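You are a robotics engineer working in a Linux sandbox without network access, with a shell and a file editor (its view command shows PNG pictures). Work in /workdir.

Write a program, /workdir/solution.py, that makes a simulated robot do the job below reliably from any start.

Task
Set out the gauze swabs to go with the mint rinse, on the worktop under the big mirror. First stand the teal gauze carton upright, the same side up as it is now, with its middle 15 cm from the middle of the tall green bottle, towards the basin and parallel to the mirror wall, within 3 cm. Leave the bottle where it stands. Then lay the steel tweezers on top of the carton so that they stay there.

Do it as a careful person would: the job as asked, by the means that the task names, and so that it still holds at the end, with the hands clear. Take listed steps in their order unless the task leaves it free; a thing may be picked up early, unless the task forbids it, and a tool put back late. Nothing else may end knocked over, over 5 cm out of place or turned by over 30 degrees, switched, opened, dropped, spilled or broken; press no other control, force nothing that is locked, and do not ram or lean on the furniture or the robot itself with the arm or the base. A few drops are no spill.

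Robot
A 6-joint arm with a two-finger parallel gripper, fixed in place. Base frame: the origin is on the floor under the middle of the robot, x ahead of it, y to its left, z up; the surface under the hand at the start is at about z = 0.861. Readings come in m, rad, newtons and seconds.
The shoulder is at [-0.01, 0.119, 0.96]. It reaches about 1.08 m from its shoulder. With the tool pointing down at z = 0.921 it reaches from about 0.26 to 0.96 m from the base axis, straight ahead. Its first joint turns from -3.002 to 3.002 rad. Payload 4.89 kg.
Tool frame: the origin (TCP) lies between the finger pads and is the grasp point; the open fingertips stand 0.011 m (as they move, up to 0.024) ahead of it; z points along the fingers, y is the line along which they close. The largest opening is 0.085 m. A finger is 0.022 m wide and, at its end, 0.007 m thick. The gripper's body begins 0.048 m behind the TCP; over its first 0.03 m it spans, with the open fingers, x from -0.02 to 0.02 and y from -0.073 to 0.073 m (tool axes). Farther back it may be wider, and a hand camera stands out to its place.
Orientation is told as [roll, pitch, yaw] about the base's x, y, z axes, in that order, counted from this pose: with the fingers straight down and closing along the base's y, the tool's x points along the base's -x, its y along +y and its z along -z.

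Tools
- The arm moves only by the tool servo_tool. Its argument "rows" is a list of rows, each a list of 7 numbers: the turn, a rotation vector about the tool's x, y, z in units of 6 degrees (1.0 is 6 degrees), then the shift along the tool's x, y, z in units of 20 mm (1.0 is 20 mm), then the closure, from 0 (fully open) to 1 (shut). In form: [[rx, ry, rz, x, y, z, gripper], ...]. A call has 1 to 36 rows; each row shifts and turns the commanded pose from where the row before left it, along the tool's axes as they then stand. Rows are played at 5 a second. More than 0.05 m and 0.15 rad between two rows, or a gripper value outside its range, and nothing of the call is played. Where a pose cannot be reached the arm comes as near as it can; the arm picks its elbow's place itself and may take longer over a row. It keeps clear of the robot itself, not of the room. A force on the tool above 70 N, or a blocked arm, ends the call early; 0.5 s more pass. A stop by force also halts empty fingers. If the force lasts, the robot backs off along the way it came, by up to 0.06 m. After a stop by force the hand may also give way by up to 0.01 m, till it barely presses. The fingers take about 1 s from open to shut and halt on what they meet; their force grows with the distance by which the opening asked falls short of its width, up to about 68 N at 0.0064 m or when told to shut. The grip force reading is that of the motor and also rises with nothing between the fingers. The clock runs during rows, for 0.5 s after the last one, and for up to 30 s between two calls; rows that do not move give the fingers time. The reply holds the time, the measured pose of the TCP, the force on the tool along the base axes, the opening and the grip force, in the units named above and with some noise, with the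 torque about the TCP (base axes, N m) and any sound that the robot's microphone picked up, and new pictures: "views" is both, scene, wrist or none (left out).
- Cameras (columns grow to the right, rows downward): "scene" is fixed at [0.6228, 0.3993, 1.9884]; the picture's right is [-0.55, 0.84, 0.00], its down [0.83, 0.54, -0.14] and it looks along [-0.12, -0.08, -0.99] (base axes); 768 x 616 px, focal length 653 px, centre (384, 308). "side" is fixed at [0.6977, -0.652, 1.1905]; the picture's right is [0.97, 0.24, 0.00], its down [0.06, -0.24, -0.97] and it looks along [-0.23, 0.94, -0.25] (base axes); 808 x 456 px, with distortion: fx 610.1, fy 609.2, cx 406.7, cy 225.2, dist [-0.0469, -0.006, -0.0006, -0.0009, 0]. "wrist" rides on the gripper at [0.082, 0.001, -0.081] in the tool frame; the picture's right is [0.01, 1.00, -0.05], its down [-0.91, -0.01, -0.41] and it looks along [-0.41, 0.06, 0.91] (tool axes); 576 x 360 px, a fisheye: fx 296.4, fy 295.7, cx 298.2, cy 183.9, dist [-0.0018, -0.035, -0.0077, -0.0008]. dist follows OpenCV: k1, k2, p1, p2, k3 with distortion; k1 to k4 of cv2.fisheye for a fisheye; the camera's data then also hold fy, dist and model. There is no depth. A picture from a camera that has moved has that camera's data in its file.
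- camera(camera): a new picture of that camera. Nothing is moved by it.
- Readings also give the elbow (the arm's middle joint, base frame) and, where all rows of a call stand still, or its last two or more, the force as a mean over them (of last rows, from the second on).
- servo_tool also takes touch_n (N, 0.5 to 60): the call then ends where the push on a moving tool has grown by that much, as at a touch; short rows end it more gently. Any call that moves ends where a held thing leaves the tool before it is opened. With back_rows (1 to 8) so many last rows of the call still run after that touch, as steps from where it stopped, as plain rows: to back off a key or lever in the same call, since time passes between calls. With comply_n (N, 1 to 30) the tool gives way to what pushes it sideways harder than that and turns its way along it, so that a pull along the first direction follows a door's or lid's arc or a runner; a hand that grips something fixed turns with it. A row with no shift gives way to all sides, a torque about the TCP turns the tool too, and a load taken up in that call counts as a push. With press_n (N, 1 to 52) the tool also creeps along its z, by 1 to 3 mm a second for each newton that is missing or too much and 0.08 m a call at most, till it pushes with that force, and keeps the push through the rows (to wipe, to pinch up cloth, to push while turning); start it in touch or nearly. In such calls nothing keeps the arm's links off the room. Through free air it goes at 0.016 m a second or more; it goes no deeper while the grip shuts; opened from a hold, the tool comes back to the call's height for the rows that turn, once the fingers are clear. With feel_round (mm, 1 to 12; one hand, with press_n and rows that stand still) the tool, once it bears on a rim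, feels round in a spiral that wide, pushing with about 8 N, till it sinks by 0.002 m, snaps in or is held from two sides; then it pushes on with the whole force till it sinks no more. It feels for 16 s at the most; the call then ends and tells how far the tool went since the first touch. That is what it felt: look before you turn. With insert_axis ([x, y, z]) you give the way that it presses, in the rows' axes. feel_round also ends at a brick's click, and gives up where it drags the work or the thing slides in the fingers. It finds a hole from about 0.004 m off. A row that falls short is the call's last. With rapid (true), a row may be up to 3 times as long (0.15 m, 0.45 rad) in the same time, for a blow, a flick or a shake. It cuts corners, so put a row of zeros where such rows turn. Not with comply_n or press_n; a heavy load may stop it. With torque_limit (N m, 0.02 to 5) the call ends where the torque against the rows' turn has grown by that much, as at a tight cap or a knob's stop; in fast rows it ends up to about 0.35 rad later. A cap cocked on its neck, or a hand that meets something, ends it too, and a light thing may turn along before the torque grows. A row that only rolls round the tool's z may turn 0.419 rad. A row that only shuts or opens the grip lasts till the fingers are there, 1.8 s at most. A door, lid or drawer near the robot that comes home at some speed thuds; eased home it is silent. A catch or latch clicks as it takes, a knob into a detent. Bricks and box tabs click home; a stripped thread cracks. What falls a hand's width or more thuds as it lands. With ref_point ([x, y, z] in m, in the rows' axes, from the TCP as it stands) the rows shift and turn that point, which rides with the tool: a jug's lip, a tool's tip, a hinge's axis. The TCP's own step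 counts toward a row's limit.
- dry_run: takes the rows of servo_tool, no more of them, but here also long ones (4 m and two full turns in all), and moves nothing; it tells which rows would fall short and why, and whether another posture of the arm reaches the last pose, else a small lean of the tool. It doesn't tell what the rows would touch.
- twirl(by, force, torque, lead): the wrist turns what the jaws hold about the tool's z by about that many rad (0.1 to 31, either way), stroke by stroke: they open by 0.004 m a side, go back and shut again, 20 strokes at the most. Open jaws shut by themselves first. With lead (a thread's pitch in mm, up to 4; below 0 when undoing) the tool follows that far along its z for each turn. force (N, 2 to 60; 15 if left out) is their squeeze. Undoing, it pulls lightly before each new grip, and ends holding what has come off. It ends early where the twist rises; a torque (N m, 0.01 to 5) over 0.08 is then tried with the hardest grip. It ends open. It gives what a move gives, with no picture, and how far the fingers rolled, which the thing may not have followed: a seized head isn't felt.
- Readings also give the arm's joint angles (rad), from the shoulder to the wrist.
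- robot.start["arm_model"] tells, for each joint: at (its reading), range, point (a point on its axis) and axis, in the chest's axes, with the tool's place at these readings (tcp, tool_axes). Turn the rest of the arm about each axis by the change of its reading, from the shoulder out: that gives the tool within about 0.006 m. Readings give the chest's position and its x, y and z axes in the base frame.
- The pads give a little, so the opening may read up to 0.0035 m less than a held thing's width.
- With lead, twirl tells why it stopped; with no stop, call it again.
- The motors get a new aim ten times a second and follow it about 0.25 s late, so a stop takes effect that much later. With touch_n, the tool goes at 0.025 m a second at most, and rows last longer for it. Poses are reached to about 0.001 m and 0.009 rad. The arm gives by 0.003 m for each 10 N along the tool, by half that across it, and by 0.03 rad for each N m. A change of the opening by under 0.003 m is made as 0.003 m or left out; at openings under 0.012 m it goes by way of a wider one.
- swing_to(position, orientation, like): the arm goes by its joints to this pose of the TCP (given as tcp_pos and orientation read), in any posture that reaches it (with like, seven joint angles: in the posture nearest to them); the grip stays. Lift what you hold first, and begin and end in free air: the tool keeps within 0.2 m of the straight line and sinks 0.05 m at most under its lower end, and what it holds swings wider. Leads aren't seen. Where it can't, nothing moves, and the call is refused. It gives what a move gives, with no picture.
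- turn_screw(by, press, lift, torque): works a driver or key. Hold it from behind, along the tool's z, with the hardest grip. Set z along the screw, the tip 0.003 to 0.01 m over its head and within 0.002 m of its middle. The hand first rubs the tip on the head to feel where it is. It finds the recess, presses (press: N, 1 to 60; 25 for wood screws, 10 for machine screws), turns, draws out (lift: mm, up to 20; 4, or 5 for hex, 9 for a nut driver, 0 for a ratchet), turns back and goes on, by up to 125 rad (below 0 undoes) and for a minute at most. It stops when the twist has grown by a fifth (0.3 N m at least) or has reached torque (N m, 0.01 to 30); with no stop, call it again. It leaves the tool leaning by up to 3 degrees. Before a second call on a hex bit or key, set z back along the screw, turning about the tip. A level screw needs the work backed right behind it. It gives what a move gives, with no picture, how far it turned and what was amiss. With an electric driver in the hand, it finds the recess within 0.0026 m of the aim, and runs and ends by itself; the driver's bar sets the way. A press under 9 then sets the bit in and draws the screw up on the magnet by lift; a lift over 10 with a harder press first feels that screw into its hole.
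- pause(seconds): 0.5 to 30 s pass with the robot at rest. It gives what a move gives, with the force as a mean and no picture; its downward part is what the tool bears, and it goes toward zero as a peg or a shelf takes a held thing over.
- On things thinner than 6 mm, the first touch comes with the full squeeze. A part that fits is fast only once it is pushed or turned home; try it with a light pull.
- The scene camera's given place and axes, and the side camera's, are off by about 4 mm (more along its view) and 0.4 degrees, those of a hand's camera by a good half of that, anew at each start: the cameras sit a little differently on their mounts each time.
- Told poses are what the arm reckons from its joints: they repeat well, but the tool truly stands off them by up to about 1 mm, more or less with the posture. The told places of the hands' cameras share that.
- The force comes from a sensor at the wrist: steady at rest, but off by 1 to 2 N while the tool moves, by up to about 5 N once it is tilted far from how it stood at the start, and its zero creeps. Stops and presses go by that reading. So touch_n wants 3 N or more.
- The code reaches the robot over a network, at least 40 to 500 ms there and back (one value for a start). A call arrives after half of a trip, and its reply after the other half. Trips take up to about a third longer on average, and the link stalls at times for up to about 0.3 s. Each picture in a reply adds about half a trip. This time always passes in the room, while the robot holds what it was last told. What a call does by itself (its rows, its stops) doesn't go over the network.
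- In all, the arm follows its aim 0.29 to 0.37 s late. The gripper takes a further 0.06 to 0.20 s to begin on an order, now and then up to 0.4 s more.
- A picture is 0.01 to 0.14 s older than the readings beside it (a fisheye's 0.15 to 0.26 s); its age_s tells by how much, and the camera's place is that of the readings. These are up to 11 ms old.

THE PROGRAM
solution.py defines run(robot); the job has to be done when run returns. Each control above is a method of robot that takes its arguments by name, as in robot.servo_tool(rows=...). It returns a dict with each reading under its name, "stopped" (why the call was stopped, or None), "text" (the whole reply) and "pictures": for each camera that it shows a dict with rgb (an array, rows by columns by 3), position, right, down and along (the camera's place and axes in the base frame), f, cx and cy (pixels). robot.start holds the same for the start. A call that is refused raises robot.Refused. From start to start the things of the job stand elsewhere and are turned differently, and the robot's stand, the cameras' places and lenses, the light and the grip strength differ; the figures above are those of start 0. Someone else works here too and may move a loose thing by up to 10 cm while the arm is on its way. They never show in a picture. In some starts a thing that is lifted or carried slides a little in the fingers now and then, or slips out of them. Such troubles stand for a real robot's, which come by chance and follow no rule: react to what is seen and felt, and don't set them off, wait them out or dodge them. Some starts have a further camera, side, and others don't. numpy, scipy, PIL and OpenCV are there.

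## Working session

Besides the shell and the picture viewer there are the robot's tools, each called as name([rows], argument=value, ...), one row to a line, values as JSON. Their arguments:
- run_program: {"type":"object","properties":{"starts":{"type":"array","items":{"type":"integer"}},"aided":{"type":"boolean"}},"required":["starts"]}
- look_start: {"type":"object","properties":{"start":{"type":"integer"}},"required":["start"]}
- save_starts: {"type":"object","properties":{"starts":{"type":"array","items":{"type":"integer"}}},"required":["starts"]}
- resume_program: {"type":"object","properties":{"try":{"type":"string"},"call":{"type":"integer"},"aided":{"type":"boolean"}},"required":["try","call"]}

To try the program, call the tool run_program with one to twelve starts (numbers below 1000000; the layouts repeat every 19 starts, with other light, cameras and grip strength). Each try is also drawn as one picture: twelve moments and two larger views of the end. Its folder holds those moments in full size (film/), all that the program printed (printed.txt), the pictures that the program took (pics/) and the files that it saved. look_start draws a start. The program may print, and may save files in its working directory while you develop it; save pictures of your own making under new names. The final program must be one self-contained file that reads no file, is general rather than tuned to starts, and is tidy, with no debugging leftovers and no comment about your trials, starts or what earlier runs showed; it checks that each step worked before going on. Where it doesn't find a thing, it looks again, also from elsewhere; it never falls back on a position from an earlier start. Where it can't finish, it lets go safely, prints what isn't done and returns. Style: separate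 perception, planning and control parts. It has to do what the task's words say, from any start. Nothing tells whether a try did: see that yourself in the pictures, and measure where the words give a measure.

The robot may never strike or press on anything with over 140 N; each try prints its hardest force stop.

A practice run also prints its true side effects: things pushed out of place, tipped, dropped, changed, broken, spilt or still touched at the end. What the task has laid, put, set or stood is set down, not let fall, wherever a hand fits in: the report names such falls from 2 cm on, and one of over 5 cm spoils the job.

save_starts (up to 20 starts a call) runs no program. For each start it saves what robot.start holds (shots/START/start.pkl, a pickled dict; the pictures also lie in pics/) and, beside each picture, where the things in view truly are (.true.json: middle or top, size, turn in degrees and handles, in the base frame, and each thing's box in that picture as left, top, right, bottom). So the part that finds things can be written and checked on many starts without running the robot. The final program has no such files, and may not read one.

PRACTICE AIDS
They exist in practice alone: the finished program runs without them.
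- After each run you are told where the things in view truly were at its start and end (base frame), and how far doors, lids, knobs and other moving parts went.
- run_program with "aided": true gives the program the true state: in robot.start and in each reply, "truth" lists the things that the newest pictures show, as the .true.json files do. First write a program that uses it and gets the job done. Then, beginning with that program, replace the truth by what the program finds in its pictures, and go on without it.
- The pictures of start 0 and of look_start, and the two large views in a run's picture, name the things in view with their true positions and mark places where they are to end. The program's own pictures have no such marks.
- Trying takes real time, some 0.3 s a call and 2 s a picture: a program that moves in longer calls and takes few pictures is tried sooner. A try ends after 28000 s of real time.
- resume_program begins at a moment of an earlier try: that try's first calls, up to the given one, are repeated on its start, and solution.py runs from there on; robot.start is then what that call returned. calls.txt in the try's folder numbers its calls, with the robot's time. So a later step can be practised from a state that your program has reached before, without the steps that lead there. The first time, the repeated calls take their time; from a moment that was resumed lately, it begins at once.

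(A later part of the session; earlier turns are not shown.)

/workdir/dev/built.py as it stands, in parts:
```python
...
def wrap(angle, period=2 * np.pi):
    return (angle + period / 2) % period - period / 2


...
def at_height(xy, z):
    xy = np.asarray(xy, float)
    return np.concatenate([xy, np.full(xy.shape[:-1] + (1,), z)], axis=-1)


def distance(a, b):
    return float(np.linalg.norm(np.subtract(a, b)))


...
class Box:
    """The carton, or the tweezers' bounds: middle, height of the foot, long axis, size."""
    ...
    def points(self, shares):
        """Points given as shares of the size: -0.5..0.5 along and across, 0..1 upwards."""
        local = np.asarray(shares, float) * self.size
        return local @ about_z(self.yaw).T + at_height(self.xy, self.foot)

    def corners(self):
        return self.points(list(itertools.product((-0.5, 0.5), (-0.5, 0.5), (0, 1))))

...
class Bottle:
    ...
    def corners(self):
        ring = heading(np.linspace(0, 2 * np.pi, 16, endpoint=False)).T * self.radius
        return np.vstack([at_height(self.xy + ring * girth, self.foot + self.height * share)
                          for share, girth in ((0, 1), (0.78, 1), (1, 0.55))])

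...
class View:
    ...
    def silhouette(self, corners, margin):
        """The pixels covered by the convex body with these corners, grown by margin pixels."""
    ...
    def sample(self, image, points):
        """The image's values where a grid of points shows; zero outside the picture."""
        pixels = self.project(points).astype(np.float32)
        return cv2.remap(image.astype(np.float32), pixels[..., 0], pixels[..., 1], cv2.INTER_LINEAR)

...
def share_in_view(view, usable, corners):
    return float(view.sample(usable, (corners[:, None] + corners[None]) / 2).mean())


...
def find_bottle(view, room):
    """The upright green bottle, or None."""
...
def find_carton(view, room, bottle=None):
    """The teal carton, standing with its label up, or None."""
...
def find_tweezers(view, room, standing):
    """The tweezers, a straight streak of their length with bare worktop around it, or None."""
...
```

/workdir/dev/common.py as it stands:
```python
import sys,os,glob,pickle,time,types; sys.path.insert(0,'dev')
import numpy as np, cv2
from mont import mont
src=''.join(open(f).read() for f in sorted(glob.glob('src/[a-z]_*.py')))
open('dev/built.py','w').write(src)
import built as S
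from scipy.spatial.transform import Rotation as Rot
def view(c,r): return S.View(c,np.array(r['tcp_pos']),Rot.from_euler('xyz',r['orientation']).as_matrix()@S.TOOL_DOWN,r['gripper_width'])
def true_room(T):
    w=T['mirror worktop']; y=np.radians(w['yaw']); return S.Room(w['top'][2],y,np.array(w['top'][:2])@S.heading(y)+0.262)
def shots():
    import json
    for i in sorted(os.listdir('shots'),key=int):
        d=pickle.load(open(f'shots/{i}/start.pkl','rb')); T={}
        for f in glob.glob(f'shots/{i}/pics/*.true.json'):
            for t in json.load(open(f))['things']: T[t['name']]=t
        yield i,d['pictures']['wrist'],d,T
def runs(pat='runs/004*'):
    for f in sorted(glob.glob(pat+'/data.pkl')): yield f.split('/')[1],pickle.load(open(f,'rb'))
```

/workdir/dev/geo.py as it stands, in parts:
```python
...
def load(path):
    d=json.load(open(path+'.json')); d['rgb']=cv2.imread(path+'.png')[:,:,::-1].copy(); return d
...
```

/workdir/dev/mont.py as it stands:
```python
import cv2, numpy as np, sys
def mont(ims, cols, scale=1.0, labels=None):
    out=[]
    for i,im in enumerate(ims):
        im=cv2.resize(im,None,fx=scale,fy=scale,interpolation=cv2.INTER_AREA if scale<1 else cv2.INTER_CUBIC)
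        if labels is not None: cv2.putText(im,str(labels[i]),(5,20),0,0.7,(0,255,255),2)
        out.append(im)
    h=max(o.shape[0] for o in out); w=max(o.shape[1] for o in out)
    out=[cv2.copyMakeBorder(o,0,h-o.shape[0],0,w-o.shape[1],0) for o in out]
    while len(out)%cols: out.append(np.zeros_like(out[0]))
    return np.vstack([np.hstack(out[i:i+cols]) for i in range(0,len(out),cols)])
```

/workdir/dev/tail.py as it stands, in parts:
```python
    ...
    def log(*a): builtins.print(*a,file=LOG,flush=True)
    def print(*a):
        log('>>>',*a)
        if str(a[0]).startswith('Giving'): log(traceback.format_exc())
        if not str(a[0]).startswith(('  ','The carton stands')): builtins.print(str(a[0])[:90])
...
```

```bash
cd /workdir && grep -n "LOOK\|>>>" runs/017_start50/log.txt | cut -c1-200 | sed -n 1,62p; tail -1 runs/017_start50/log.txt
```

```text
8:LOOK 2 | b [0.507 0.196] 0 ([0.508, 0.2, 0.948] -5.0 0) | c - ([0.837, 0.268, 0.883] -5.0 0) | t [ 0.74  -0.269] 112 ([0.746, -0.288, 0.857] -68.0 0)
9:LOOK 2 | b [0.51  0.201] 0 ([0.508, 0.2, 0.948] -5.0 0) | c - ([0.837, 0.268, 0.883] -5.0 0) | t [ 0.737 -0.257] 112 ([0.746, -0.288, 0.857] -68.0 0)
10:LOOK 2 | b [0.508 0.202] 0 ([0.508, 0.2, 0.948] -5.0 0) | c - ([0.837, 0.268, 0.883] -5.0 0) | t - ([0.746, -0.288, 0.857] -68.0 0)
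14:LOOK 3 | b [0.508 0.204] 0 ([0.508, 0.2, 0.948] -5.0 0) | c - ([0.837, 0.268, 0.883] -5.0 0) | t - ([0.746, -0.288, 0.857] -68.0 0)
21:LOOK 3 | b [0.509 0.202] 0 ([0.508, 0.2, 0.948] -5.0 0) | c - ([0.837, 0.268, 0.883] -5.0 0) | t [ 0.746 -0.271] 112 ([0.746, -0.288, 0.857] -68.0 0)
22:LOOK 3 | b [0.512 0.202] 0 ([0.508, 0.2, 0.948] -5.0 0) | c - ([0.837, 0.268, 0.883] -5.0 0) | t [ 0.741 -0.259] 112 ([0.746, -0.288, 0.857] -68.0 0)
23:LOOK 3 | b [0.51  0.198] 0 ([0.508, 0.2, 0.948] -5.0 0) | c - ([0.837, 0.268, 0.883] -5.0 0) | t - ([0.746, -0.288, 0.857] -68.0 0)
24:LOOK 3 | b [0.509 0.197] 0 ([0.508, 0.2, 0.948] -5.0 0) | c - ([0.837, 0.268, 0.883] -5.0 0) | t - ([0.746, -0.288, 0.857] -68.0 0)
27:LOOK 4 | b - | c - ([0.837, 0.268, 0.883] -5.0 0) | t [ 0.75  -0.284] 111 ([0.746, -0.288, 0.857] -68.0 0)
30:LOOK 5 | b - ([0.508, 0.2, 0.948] -5.0 0) | c - ([0.837, 0.268, 0.883] -5.0 0) | t [ 0.75  -0.282] 111 ([0.746, -0.288, 0.857] -68.0 0)
33:LOOK 6 | b - ([0.508, 0.2, 0.948] -5.0 0) | c [0.838 0.269] -5 ([0.837, 0.268, 0.883] -5.0 0) | t - ([0.746, -0.288, 0.857] -68.0 0)
36:LOOK 7 | b [0.512 0.2  ] 0 ([0.508, 0.2, 0.948] -5.0 0) | c - ([0.837, 0.268, 0.883] -5.0 0) | t - ([0.746, -0.288, 0.857] -68.0 0)
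40:LOOK 8 | b - ([0.508, 0.2, 0.948] -5.0 0) | c [0.837 0.269] -5 ([0.837, 0.268, 0.883] -5.0 0) | t - ([0.746, -0.288, 0.857] -68.0 0)
43:LOOK 9 | b - ([0.508, 0.2, 0.948] -5.0 0) | c [0.836 0.269] -5 ([0.837, 0.268, 0.883] -5.0 0) | t - ([0.746, -0.288, 0.857] -68.0 0)
47:>>>    cshift [0. 0.] 0.9914529914529915
54:LOOK 12 | b - ([0.508, 0.2, 0.948] -5.0 0) | c - ([0.837, 0.269, 0.904] -5.0 0) | t - ([0.746, -0.288, 0.857] -68.0 0)
55:>>>    slid 0.001732186371509938
58:LOOK 13 | b - ([0.508, 0.2, 0.948] -5.0 0) | c - ([0.76, 0.196, 0.902] -5.0 0) | t - ([0.746, -0.288, 0.857] -68.0 0)
59:>>>    slid 0.07029025914947319
62:LOOK 14 | b - ([0.508, 0.2, 0.948] -5.0 0) | c - ([0.644, 0.086, 0.898] -5.0 1) | t - ([0.746, -0.288, 0.857] -68.0 0)
63:>>>    slid 0.16636841024437468
64:>>> Looking again, because the carton slid in the fingers.
74:LOOK 15 | b - ([0.508, 0.2, 0.948] -5.0 0) | c [0.645 0.087] -5 ([0.645, 0.086, 0.883] -5.0 0) | t [ 0.751 -0.283] 111 ([0.746, -0.288, 0.857] -68.0 0)
77:LOOK 16 | b [0.512 0.2  ] 0 ([0.508, 0.2, 0.948] -5.0 0) | c [0.642 0.071] 335 ([0.645, 0.086, 0.883] -5.0 0) | t [0.701 0.104] 157 ([0.746, -0.288, 0.857] -68.0 0)
81:LOOK 17 | b - ([0.508, 0.2, 0.948] -5.0 0) | c [0.645 0.086] -5 ([0.645, 0.086, 0.883] -5.0 0) | t - ([0.746, -0.288, 0.857] -68.0 0)
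82:>>> Looking again, because things are no longer where they were.
87:LOOK 18 | b - ([0.508, 0.2, 0.948] -5.0 0) | c [0.645 0.086] 355 ([0.645, 0.086, 0.883] -5.0 0) | t [ 0.751 -0.285] 111 ([0.746, -0.288, 0.857] -68.0 0)
90:LOOK 19 | b [0.513 0.2  ] 0 ([0.508, 0.2, 0.948] -5.0 0) | c [0.643 0.073] 336 ([0.645, 0.086, 0.883] -5.0 0) | t [0.689 0.108] 158 ([0.746, -0.288, 0.857] -68.0 0)
94:LOOK 20 | b - ([0.508, 0.2, 0.948] -5.0 0) | c [0.645 0.086] -5 ([0.645, 0.086, 0.883] -5.0 0) | t - ([0.746, -0.288, 0.857] -68.0 0)
95:>>> Looking again, because things are no longer where they were.
100:LOOK 21 | b - ([0.508, 0.2, 0.948] -5.0 0) | c [0.645 0.086] -5 ([0.645, 0.086, 0.883] -5.0 0) | t [ 0.751 -0.284] 111 ([0.746, -0.288, 0.857] -68.0 0)
103:LOOK 22 | b [0.513 0.199] 0 ([0.508, 0.2, 0.948] -5.0 0) | c [0.643 0.072] 336 ([0.645, 0.086, 0.883] -5.0 0) | t [0.691 0.107] 159 ([0.746, -0.288, 0.857] -68.0 0)
107:LOOK 23 | b - ([0.508, 0.2, 0.948] -5.0 0) | c [0.645 0.086] -5 ([0.645, 0.086, 0.883] -5.0 0) | t - ([0.746, -0.288, 0.857] -68.0 0)
108:>>> Looking again, because things are no longer where they were.
113:LOOK 24 | b - ([0.508, 0.2, 0.948] -5.0 0) | c [0.645 0.087] -5 ([0.645, 0.086, 0.883] -5.0 0) | t [ 0.751 -0.282] 111 ([0.746, -0.288, 0.857] -68.0 0)
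116:LOOK 25 | b [0.513 0.2  ] 0 ([0.508, 0.2, 0.948] -5.0 0) | c [0.643 0.072] -24 ([0.645, 0.086, 0.883] -5.0 0) | t [0.688 0.107] 161 ([0.746, -0.288, 0.857] -68.0 0)
120:LOOK 26 | b - ([0.508, 0.2, 0.948] -5.0 0) | c [0.645 0.086] -5 ([0.645, 0.086, 0.883] -5.0 0) | t - ([0.746, -0.288, 0.857] -68.0 0)
121:>>> Looking again, because things are no longer where they were.
126:LOOK 27 | b - ([0.508, 0.2, 0.948] -5.0 0) | c [0.645 0.086] -5 ([0.645, 0.086, 0.883] -5.0 0) | t [ 0.75  -0.283] 112 ([0.746, -0.288, 0.857] -68.0 0)
129:LOOK 28 | b [0.512 0.2  ] 0 ([0.508, 0.2, 0.948] -5.0 0) | c [0.643 0.072] 335 ([0.645, 0.086, 0.883] -5.0 0) | t [0.688 0.108] 159 ([0.746, -0.288, 0.857] -68.0 0)
133:LOOK 29 | b - ([0.508, 0.2, 0.948] -5.0 0) | c [0.645 0.086] -5 ([0.645, 0.086, 0.883] -5.0 0) | t - ([0.746, -0.288, 0.857] -68.0 0)
134:>>> Looking again, because things are no longer where they were.
139:LOOK 30 | b - ([0.508, 0.2, 0.948] -5.0 0) | c [0.645 0.087] -5 ([0.645, 0.086, 0.883] -5.0 0) | t [ 0.75  -0.282] 112 ([0.746, -0.288, 0.857] -68.0 0)
142:LOOK 31 | b [0.513 0.2  ] 0 ([0.508, 0.2, 0.948] -5.0 0) | c [0.643 0.072] -25 ([0.645, 0.086, 0.883] -5.0 0) | t [0.689 0.107] 161 ([0.746, -0.288, 0.857] -68.0 0)
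146:LOOK 32 | b - ([0.508, 0.2, 0.948] -5.0 0) | c [0.645 0.086] -5 ([0.645, 0.086, 0.883] -5.0 0) | t - ([0.746, -0.288, 0.857] -68.0 0)
147:>>> Looking again, because things are no longer where they were.
152:LOOK 33 | b - ([0.508, 0.2, 0.948] -5.0 0) | c [0.645 0.087] -5 ([0.645, 0.086, 0.883] -5.0 0) | t [ 0.751 -0.283] 112 ([0.746, -0.288, 0.857] -68.0 0)
155:LOOK 34 | b [0.513 0.2  ] 0 ([0.508, 0.2, 0.948] -5.0 0) | c [0.643 0.073] 336 ([0.645, 0.086, 0.883] -5.0 0) | t [0.689 0.108] 158 ([0.746, -0.288, 0.857] -68.0 0)
159:LOOK 35 | b - ([0.508, 0.2, 0.948] -5.0 0) | c [0.645 0.086] -5 ([0.645, 0.086, 0.883] -5.0 0) | t - ([0.746, -0.288, 0.857] -68.0 0)
160:>>> Looking again, because things are no longer where they were.
165:LOOK 36 | b - ([0.508, 0.2, 0.948] -5.0 0) | c [0.645 0.087] -5 ([0.645, 0.086, 0.883] -5.0 0) | t [ 0.75  -0.282] 111 ([0.746, -0.288, 0.857] -68.0 0)
168:LOOK 37 | b [0.513 0.2  ] 0 ([0.508, 0.2, 0.948] -5.0 0) | c [0.643 0.072] 336 ([0.645, 0.086, 0.883] -5.0 0) | t [0.69  0.107] 159 ([0.746, -0.288, 0.857] -68.0 0)
172:LOOK 38 | b - ([0.508, 0.2, 0.948] -5.0 0) | c [0.645 0.086] -5 ([0.645, 0.086, 0.883] -5.0 0) | t - ([0.746, -0.288, 0.857] -68.0 0)
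173:>>> Looking again, because things are no longer where they were.
178:LOOK 39 | b - ([0.508, 0.2, 0.948] -5.0 0) | c [0.645 0.087] -5 ([0.645, 0.086, 0.883] -5.0 0) | t [ 0.751 -0.284] 112 ([0.746, -0.288, 0.857] -68.0 0)
181:LOOK 40 | b [0.513 0.2  ] 0 ([0.508, 0.2, 0.948] -5.0 0) | c [0.642 0.072] 335 ([0.645, 0.086, 0.883] -5.0 0) | t [0.689 0.107] 160 ([0.746, -0.288, 0.857] -68.0 0)
185:LOOK 41 | b - ([0.508, 0.2, 0.948] -5.0 0) | c [0.645 0.086] -5 ([0.645, 0.086, 0.883] -5.0 0) | t - ([0.746, -0.288, 0.857] -68.0 0)
186:>>> Looking again, because things are no longer where they were.
191:LOOK 42 | b - ([0.508, 0.2, 0.948] -5.0 0) | c [0.645 0.086] -5 ([0.645, 0.086, 0.883] -5.0 0) | t [ 0.751 -0.283] 111 ([0.746, -0.288, 0.857] -68.0 0)
194:LOOK 43 | b [0.513 0.2  ] 0 ([0.508, 0.2, 0.948] -5.0 0) | c [0.643 0.072] -24 ([0.645, 0.086, 0.883] -5.0 0) | t [0.687 0.107] 161 ([0.746, -0.288, 0.857] -68.0 0)
198:LOOK 44 | b - ([0.508, 0.2, 0.948] -5.0 0) | c [0.645 0.086] -5 ([0.645, 0.086, 0.883] -5.0 0) | t - ([0.746, -0.288, 0.857] -68.0 0)
199:>>> Looking again, because things are no longer where they were.
Room(height=np.float64(0.85305), yaw=-0.0767944870877505, wall=0.8920000000000002) [-0.077 -0.997] [0.634, 0.105, 0.853]
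```

```bash
cd /workdir && cat dev/show.py; python3 dev/show.py 017_start50:0,1,2,6,15,16
```

```text
from common import *
# usage: show.py run:idx ... (scale via env)
ims=[];lab=[]
for a in sys.argv[1:]:
    r,ks=a.split(':'); L=pickle.load(open(glob.glob(f'runs/{r}/data.pkl')[0],'rb'))
    for k in ks.split(','):
        ims.append(L[int(k)][0]['rgb'][:,:,::-1].copy()); lab.append(f"{r.split('start')[-1]}/{k}")
cv2.imwrite('dev/a.png',mont(ims,int(os.environ.get('C',3)),float(os.environ.get('S',1)),lab))
```

View /workdir/dev/a.png

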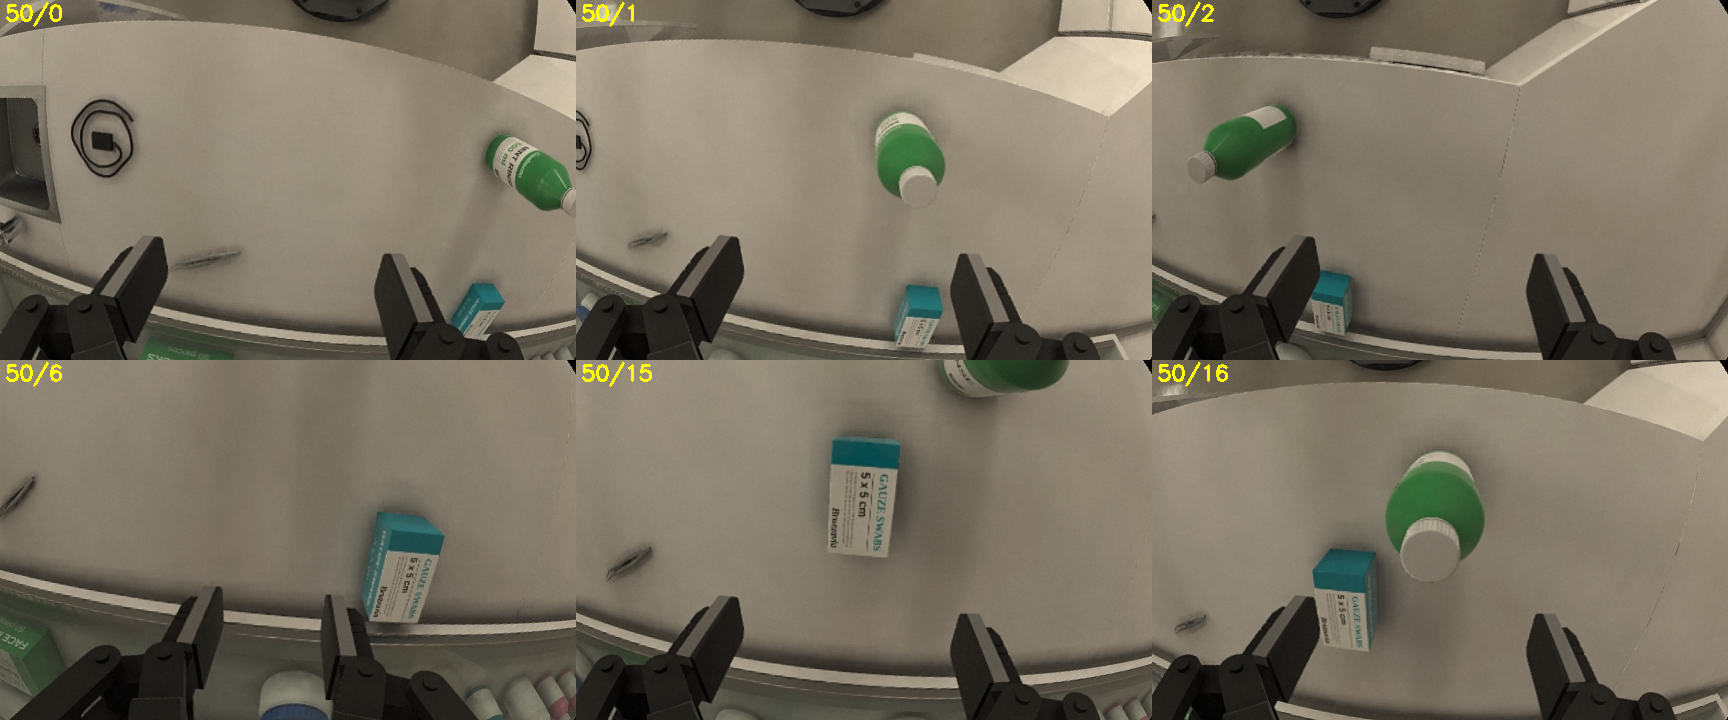

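```bash
cd /workdir; nproc; cat dev/t3.py; ls runs | tr '\n' ' '
```

```text
2
from common import *
np.set_printoptions(precision=1,suppress=True)
items=[(f'{n[9:]}/{k}',c,r,L[-1][2]) for n,L in runs() for k,(c,r,T) in enumerate(L)]+list(shots())
bad=[];E={'b':[],'c':[],'t':[]};lab=[]
for name,c,r,T in items:
    if sys.argv[1:] and name not in sys.argv[1:]: continue
    S.DBG=2*bool(sys.argv[1:])
    v=view(c,r); room=true_room(T); why=''
    b=S.find_bottle(v,room); ca=S.find_carton(v,room,b); t0=time.time(); tw=S.find_tweezers(v,room,[x for x in (b,ca) if x]); dt=time.time()-t0
    t=T['tweezers']; tt=S.Box(np.array(t['centre'][:2]),room.height,np.radians(t['yaw']),S.TWEEZERS_SIZE)
    if tw:
        e=np.r_[1000*(tw.xy-tt.xy)@S.about_z(tt.yaw)[:2,:2],np.degrees(S.wrap(tw.yaw-tt.yaw,np.pi))]; E['t'].append(e)
        if abs(e[0])>18 or abs(e[1])>10 or abs(e[2])>4: why+=f' T{e}'
    elif S.share_in_view(v,v.valid,tt.corners())>0.99 and abs((tt.xy-v.eye[:2])@room.along)<0.35: why+=' Tmiss'
    if 'mint rinse bottle' in T:
        tb=S.Bottle(np.array(T['mint rinse bottle']['centre'][:2]),room.height)
        if b:
            e=1000*np.r_[b.xy-tb.xy,b.radius,b.height]; E['b'].append(e)
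            if np.hypot(*e[:2])>10: why+=f' B{e}'
        elif S.share_in_view(v,v.valid,tb.corners())>0.6: why+=' Bmiss'
    tc=S.Box(np.array(T['gauze box']['centre'][:2]),room.height,np.radians(T['gauze box']['yaw']),S.CARTON_SIZE)
    if ca:
        e=np.r_[1000*(ca.xy-tc.xy),np.degrees(S.wrap(ca.yaw-tc.yaw)),1000*np.array(ca.size)]; E['c'].append(e)
        if np.hypot(*e[:2])>10 or abs(e[2])>4: why+=f' C{e}'
    elif S.share_in_view(v,v.valid,tc.corners())>0.95: why+=' Cmiss'
    if why: print(name,why); bad.append(c['rgb'][:,:,::-1].copy()); lab.append(name+why[:12])
for k in E: print(k,len(E[k]),np.mean(E[k],0),np.std(E[k],0))
print(dt)
if bad: cv2.imwrite('dev/a.png',mont(bad[:16],4,0.7,lab))
003_start0 004_start100 004_start101 004_start102 004_start107 004_start108 004_start109 004_start111 004_start96 004_start97 004_start99 005_start13 005_start2 005_start4 005_start6 006_start2 007_start13 007_start2 007_start4 007_start6 008_start0 008_start1 008_start12 008_start14 008_start16 008_start3 008_start5 008_start7 009_start0 010_start2 011_start0 012_start0 013_start0 014_start13 015_start2 016_start0 016_start10 016_start11 016_start15 016_start17 016_start18 016_start8 016_start9 017_start44 017_start48 017_start50 017_start8 
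```

```bash
cd /workdir && cat > dev/t20.py <<'E'
# carton fits over all logged views with the carton at rest and the hand empty
import os; os.environ['OMP_NUM_THREADS']='1'; os.environ['OPENBLAS_NUM_THREADS']='1'
from common import *
import multiprocessing as mp
cv2.setNumThreads(1)
np.set_printoptions(precision=1,suppress=True)
def work(f):
    L=pickle.load(open(f,'rb')); out=[]; n=f.split('/')[1]
    room=true_room(L[-1][2]); seenposes=[]
    for k,(c,r,T) in enumerate(L):
        if 'gauze box' not in T or T['gauze box'].get('at',r['time'])!=r['time']: continue
        g=T['gauze box']
        if abs(g['centre'][2]-room.height-0.03)>0.003: continue
        key=np.r_[r['tcp_pos'],g['centre'],T['tweezers']['centre']]
        if any(np.abs(key-p).max()<0.01 for p in seenposes): continue
        seenposes.append(key)
        tc=S.Box(np.array(g['centre'][:2]),room.height,np.radians(g['yaw']),S.CARTON_SIZE)
        aside=S.distance(tc.xy,r['tcp_pos'][:2]); h=r['tcp_pos'][2]-room.height
        if h<0.05 and aside<0.06: continue
        v=view(c,r); b=S.Bottle(np.array(L[-1][2]['mint rinse bottle']['centre'][:2]),room.height)
        ca=S.find_carton(v,room,b)
        e=None if ca is None else np.r_[1000*(ca.xy-tc.xy),np.degrees(S.wrap(ca.yaw-tc.yaw)),1000*np.array(ca.size)]
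        out.append((n,k,aside,h,r['gripper_force']>2,S.share_in_view(v,v.valid,tc.corners()),e))
    return out
if __name__=='__main__':
    fs=[f for p in ('007','008','016','017') for f in sorted(glob.glob(f'runs/{p}*/data.pkl'))]
    R=sum(mp.Pool(2).map(work,fs,1),[]); pickle.dump(R,open('dev/t20.pkl','wb'))
    for lo,hi in ((0,.05),(.05,.1),(.1,.15),(.15,.25),(.25,.4),(.4,2)):
      for held in (False,True):
        Q=[x for x in R if lo<=x[2]<hi and x[4]==held]; E=np.array([x[6] for x in Q if x[6] is not None])
        if len(E): print(lo,hi,held,len(Q),'found',len(E),'med',np.median(np.hypot(*E[:,:2].T)).round(1),'max',np.hypot(*E[:,:2].T).max().round(1),'yawmax',np.abs(E[:,2]).max().round(1))
    for x in R:
        if x[6] is not None and (np.hypot(*x[6][:2])>8 or abs(x[6][2])>4) or x[6] is None and x[2]<0.1: print(x[0],x[1],'%.2f %.2f'%x[2:4],x[4],'%.2f'%x[5],x[6])
E
time python3 dev/t20.py
```

```text
0 0.05 False 136 found 136 med 2.4 max 6.3 yawmax 1.2
0 0.05 True 29 found 25 med 2.3 max 5.0 yawmax 0.8
0.05 0.1 False 13 found 11 med 2.8 max 7.4 yawmax 7.5
0.1 0.15 False 23 found 17 med 2.0 max 4.8 yawmax 1.6
0.1 0.15 True 27 found 2 med 2.4 max 4.0 yawmax 0.5
0.15 0.25 False 62 found 28 med 2.2 max 14.7 yawmax 20.0
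0.25 0.4 False 70 found 26 med 2.6 max 8.8 yawmax 9.7
0.4 2 False 58 found 16 med 3.3 max 5.6 yawmax 0.8
007_start13 10 0.03 0.06 True 0.72 None
007_start4 0 0.33 0.33 False 1.00 [  1.5  -8.7  -9.7 109.7  60.2  59.6]
007_start6 29 0.24 0.25 False 1.00 [  1.   -5.4  -9.4 109.7  59.7  59.7]
008_start5 2 0.10 0.33 False 0.77 None
016_start11 22 0.08 0.25 False 0.84 None
016_start17 17 0.02 0.06 True 0.78 None
016_start9 2 0.24 0.33 False 1.00 [ -1.4   3.2   4.2 109.1  60.7  59.4]
017_start44 11 0.01 0.06 True 0.78 None
017_start44 20 0.01 0.06 True 0.78 None
017_start44 31 0.09 0.25 False 1.00 [ -2.4  -7.   -7.5 108.3  57.6  59. ]
017_start50 16 0.17 0.25 False 0.91 [ -2.5 -14.5 -20.  108.2  58.   58.9]
real	1m12.223s
user	2m21.509s
sys	0m0.669s
```

```bash
cd /workdir && cat > dev/errs.py <<'E'
import glob,re,sys,numpy as np
E={'b':[],'c':[],'t':[]}
for p in sys.argv[1:]:
  for f in sorted(glob.glob(f'/workdir/runs/{p}*/log.txt')):
    Ls=[l for l in open(f) if l.startswith('LOOK')][7:]
    for l in Ls:
        for m in re.finditer(r'\| ([bct]) \[([^\]]*)\] (-?\d+)\^? \(\[([^\]]*)\] (\S+) (\S+)\)',l):
            e=np.array(m.group(2).split(),float)-eval(m.group(4))[:2]; dy=(float(m.group(3))-float(m.group(5))+90)%180-90
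            E[m.group(1)].append((np.hypot(*e),0 if m.group(1)=='b' else dy,f.split('/')[-2],l.split('|')[0]))
for k,v in E.items():
    v.sort(reverse=True); print(k,len(v),'median %.4f'%np.median([x[0] for x in v]),[('%.3f'%x[0],)+x[1:] for x in v[:5]])
E
python3 dev/errs.py 016 017_start4 017_start8
```

```text
b 127 median 0.0051 [('0.010', 0, '016_start8', 'LOOK 6 '), ('0.009', 0, '016_start8', 'LOOK 81 '), ('0.009', 0, '016_start8', 'LOOK 9 '), ('0.009', 0, '016_start8', 'LOOK 85 '), ('0.009', 0, '016_start8', 'LOOK 77 ')]
c 154 median 0.0014 [('0.012', 0.0, '016_start8', 'LOOK 6 '), ('0.007', -8.0, '017_start44', 'LOOK 31 '), ('0.006', 0.0, '016_start8', 'LOOK 6 '), ('0.006', 0.0, '016_start18', 'LOOK 23 '), ('0.005', -1.0, '016_start18', 'LOOK 5 ')]
t 57 median 0.0050 [('0.411', -34.0, '016_start11', 'LOOK 11 '), ('0.022', 4.0, '017_start44', 'LOOK 12 '), ('0.021', 5.0, '017_start44', 'LOOK 14 '), ('0.016', 5.0, '017_start44', 'LOOK 3 '), ('0.016', 3.0, '017_start44', 'LOOK 39 ')]
```

```bash
cd /workdir && grep -n "LOOK\|>>>" runs/016_start11/log.txt | cut -c1-200 | sed -n 10,24p; python3 dev/show.py 016_start11:10,11,12
```

```text
30:LOOK 5 | b [0.606 0.31 ] 0 ([0.609, 0.312, 0.961] 6.0 0) | c [0.576 0.51 ] 366 ([0.578, 0.512, 0.896] 6.0 0) | t - ([0.467, -0.032, 0.87] 16.0 0)
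33:LOOK 6 | b - ([0.609, 0.312, 0.961] 6.0 0) | c [0.576 0.511] 6 ([0.578, 0.512, 0.896] 6.0 0) | t - ([0.467, -0.032, 0.87] 16.0 0)
37:>>>    cshift [0. 0.] 0.9981167608286252
44:LOOK 9 | b - ([0.609, 0.312, 0.961] 6.0 0) | c - ([0.577, 0.512, 0.897] 6.0 1) | t - ([0.467, -0.032, 0.87] 16.0 0)
45:>>>    slid 0.40966003316749583
46:>>> Looking again, because the carton slid in the fingers.
55:LOOK 10 | b [0.606 0.31 ] 0 ([0.609, 0.312, 0.961] 6.0 0) | c [0.575 0.511] 6 ([0.577, 0.512, 0.896] 6.0 0) | t - ([0.467, -0.032, 0.87] 16.0 0)
58:LOOK 11 | b [0.606 0.31 ] 0 ([0.609, 0.312, 0.961] 6.0 0) | c [0.575 0.511] 6 ([0.577, 0.512, 0.896] 6.0 0) | t [0.634 0.344] 162 ([0.467, -0.032, 0.87] 16.0 0)
61:LOOK 12 | b - ([0.609, 0.312, 0.961] 6.0 0) | c [0.575 0.511] 6 ([0.577, 0.512, 0.896] 6.0 0) | t - ([0.467, -0.032, 0.87] 16.0 0)
65:>>>    cshift [0.001 0.   ] 0.9990384615384615
72:LOOK 15 | b - ([0.609, 0.312, 0.961] 6.0 0) | c - ([0.576, 0.512, 0.918] 7.0 0) | t - ([0.467, -0.032, 0.87] 16.0 0)
73:>>>    slid 0.0037140591745607812
76:LOOK 16 | b - ([0.609, 0.312, 0.961] 6.0 0) | c - ([0.523, 0.462, 0.918] 7.0 0) | t - ([0.467, -0.032, 0.87] 16.0 0)
77:>>>    slid 0.004880083420229405
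80:LOOK 17 | b - ([0.609, 0.312, 0.961] 6.0 0) | c - ([0.45, 0.34, 0.919] 7.0 0) | t - ([0.467, -0.032, 0.87] 16.0 0)
```

View /workdir/dev/a.png

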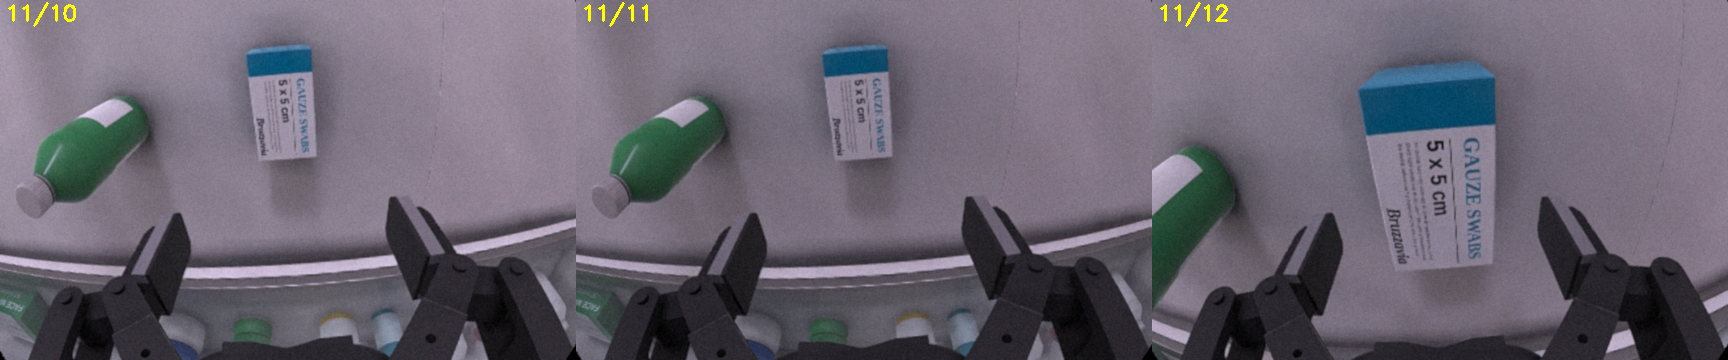

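```bash
cd /workdir && cat > dev/t21.py <<'E'
# tweezers detections over all logged views, with a sharpness measure
import os; os.environ['OMP_NUM_THREADS']='1'; os.environ['OPENBLAS_NUM_THREADS']='1'
from common import *
import multiprocessing as mp
cv2.setNumThreads(1)
np.set_printoptions(precision=3,suppress=True)
def crisp(v,tw,standing):
    shade=np.log(v.grey).astype(np.float32)
    fine=cv2.GaussianBlur(shade,(0,0),3.0)-cv2.GaussianBlur(shade,(0,0),1.0)
    ok=v.valid.copy()
    for t in standing: ok&=~v.silhouette(t.corners(),6)
    sh=np.dstack(np.meshgrid(np.linspace(-.4,.4,30),np.linspace(-.8,.8,25),indexing='ij'))
    p=tw.points(S.at_height(sh,0.5))
    a=v.sample(fine*ok,p)
    return np.array([np.median(np.abs(a).max(1)),np.median(np.ptp(a,axis=1)),np.median(np.abs(fine[ok]))])
def work(f):
    L=pickle.load(open(f,'rb')); out=[]; n=f.split('/')[1]
    room=true_room(L[-1][2]); seenposes=[]
    for k,(c,r,T) in enumerate(L):
        if 'tweezers' not in T or 'gauze box' not in T: continue
        g=T['gauze box']; t=T['tweezers']
        key=np.r_[r['tcp_pos'],g['centre'],t['centre']]
        if sum(np.abs(key-p).max()<0.01 for p in seenposes)>1: continue
        seenposes.append(key)
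        if r['gripper_force']>2 and r['gripper_width']<0.03: continue
        tc=S.Box(np.array(g['centre'][:2]),g['centre'][2]-0.03,np.radians(g['yaw']),S.CARTON_SIZE)
        v=view(c,r); b=S.Bottle(np.array(L[-1][2]['mint rinse bottle']['centre'][:2]),room.height)
        b=S.find_bottle(v,room) or b
        tw=S.find_tweezers(v,room,[b,tc])
        aside=S.distance(t['centre'][:2],r['tcp_pos'][:2]); h=r['tcp_pos'][2]-room.height
        flat=t['centre'][2]-room.height<0.02
        if tw: out.append((n,k,aside,h,flat,S.distance(tw.xy,t['centre'][:2]),crisp(v,tw,[b,tc])))
        else: out.append((n,k,aside,h,flat,None,None))
    return out
if __name__=='__main__':
    fs=[f for p in sys.argv[1:] for f in sorted(glob.glob(f'runs/{p}*/data.pkl'))]
    R=sum(mp.Pool(2).map(work,fs,1),[])
    print(len(R)); D=[x for x in R if x[5] is not None]
    print('FALSE'); [print(x[0],x[1],'%.2f %.2f %.3f'%(x[2],x[3],x[5]),x[6]) for x in D if x[5]>0.045]
    print('TRUE weakest of',len(D)); [print(x[0],x[1],'%.2f %.2f %.3f'%(x[2],x[3],x[5]),x[6]) for x in sorted([x for x in D if x[5]<=0.045],key=lambda x:x[6][1])[:12]]
    print('MISSED over'); [print(x[0],x[1],'%.2f %.2f'%x[2:4]) for x in R if x[5] is None and x[4] and x[2]<0.12 and x[3]>0.06]
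E
time python3 dev/t21.py 004 005 006 007 008 016 017
```

```text
736
FALSE
004_start101 0 0.35 0.34 0.480 [0.083 0.145 0.002]
005_start6 2 0.33 0.34 0.471 [0.069 0.122 0.004]
005_start6 6 0.69 0.11 0.572 [0.27  0.486 0.004]
007_start6 2 0.33 0.34 0.470 [0.068 0.123 0.004]
007_start6 3 0.26 0.26 0.469 [0.082 0.15  0.003]
007_start6 14 0.61 0.10 0.587 [0.263 0.478 0.003]
016_start11 3 0.27 0.25 0.538 [0.178 0.294 0.006]
016_start15 18 0.01 0.03 0.102 [0.01  0.016 0.003]
017_start44 0 0.33 0.34 0.476 [0.091 0.158 0.004]
017_start48 2 0.28 0.34 0.478 [0.09  0.16  0.005]
017_start48 3 0.26 0.26 0.477 [0.09  0.157 0.004]
TRUE weakest of 302
005_start4 2 0.15 0.33 0.006 [0.087 0.12  0.006]
007_start4 2 0.15 0.33 0.008 [0.093 0.135 0.006]
005_start4 1 0.33 0.33 0.005 [0.1   0.142 0.005]
007_start4 1 0.33 0.33 0.006 [0.098 0.143 0.005]
008_start7 28 0.00 0.25 0.005 [0.095 0.146 0.004]
017_start50 1 0.51 0.34 0.027 [0.106 0.147 0.003]
017_start48 16 0.01 0.25 0.002 [0.107 0.147 0.005]
004_start99 1 0.34 0.33 0.009 [0.101 0.149 0.002]
004_start100 0 0.08 0.33 0.005 [0.121 0.154 0.003]
016_start10 16 0.00 0.25 0.002 [0.103 0.156 0.003]
017_start44 14 0.45 0.25 0.021 [0.101 0.161 0.003]
017_start44 1 0.30 0.34 0.009 [0.117 0.164 0.003]
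MISSED over
005_start6 11 0.11 0.06
005_start6 12 0.05 0.07
005_start6 14 0.08 0.07
008_start7 24 0.05 0.06
008_start7 25 0.11 0.06
real	2m32.964s
user	4m56.254s
sys	0m2.326s
```

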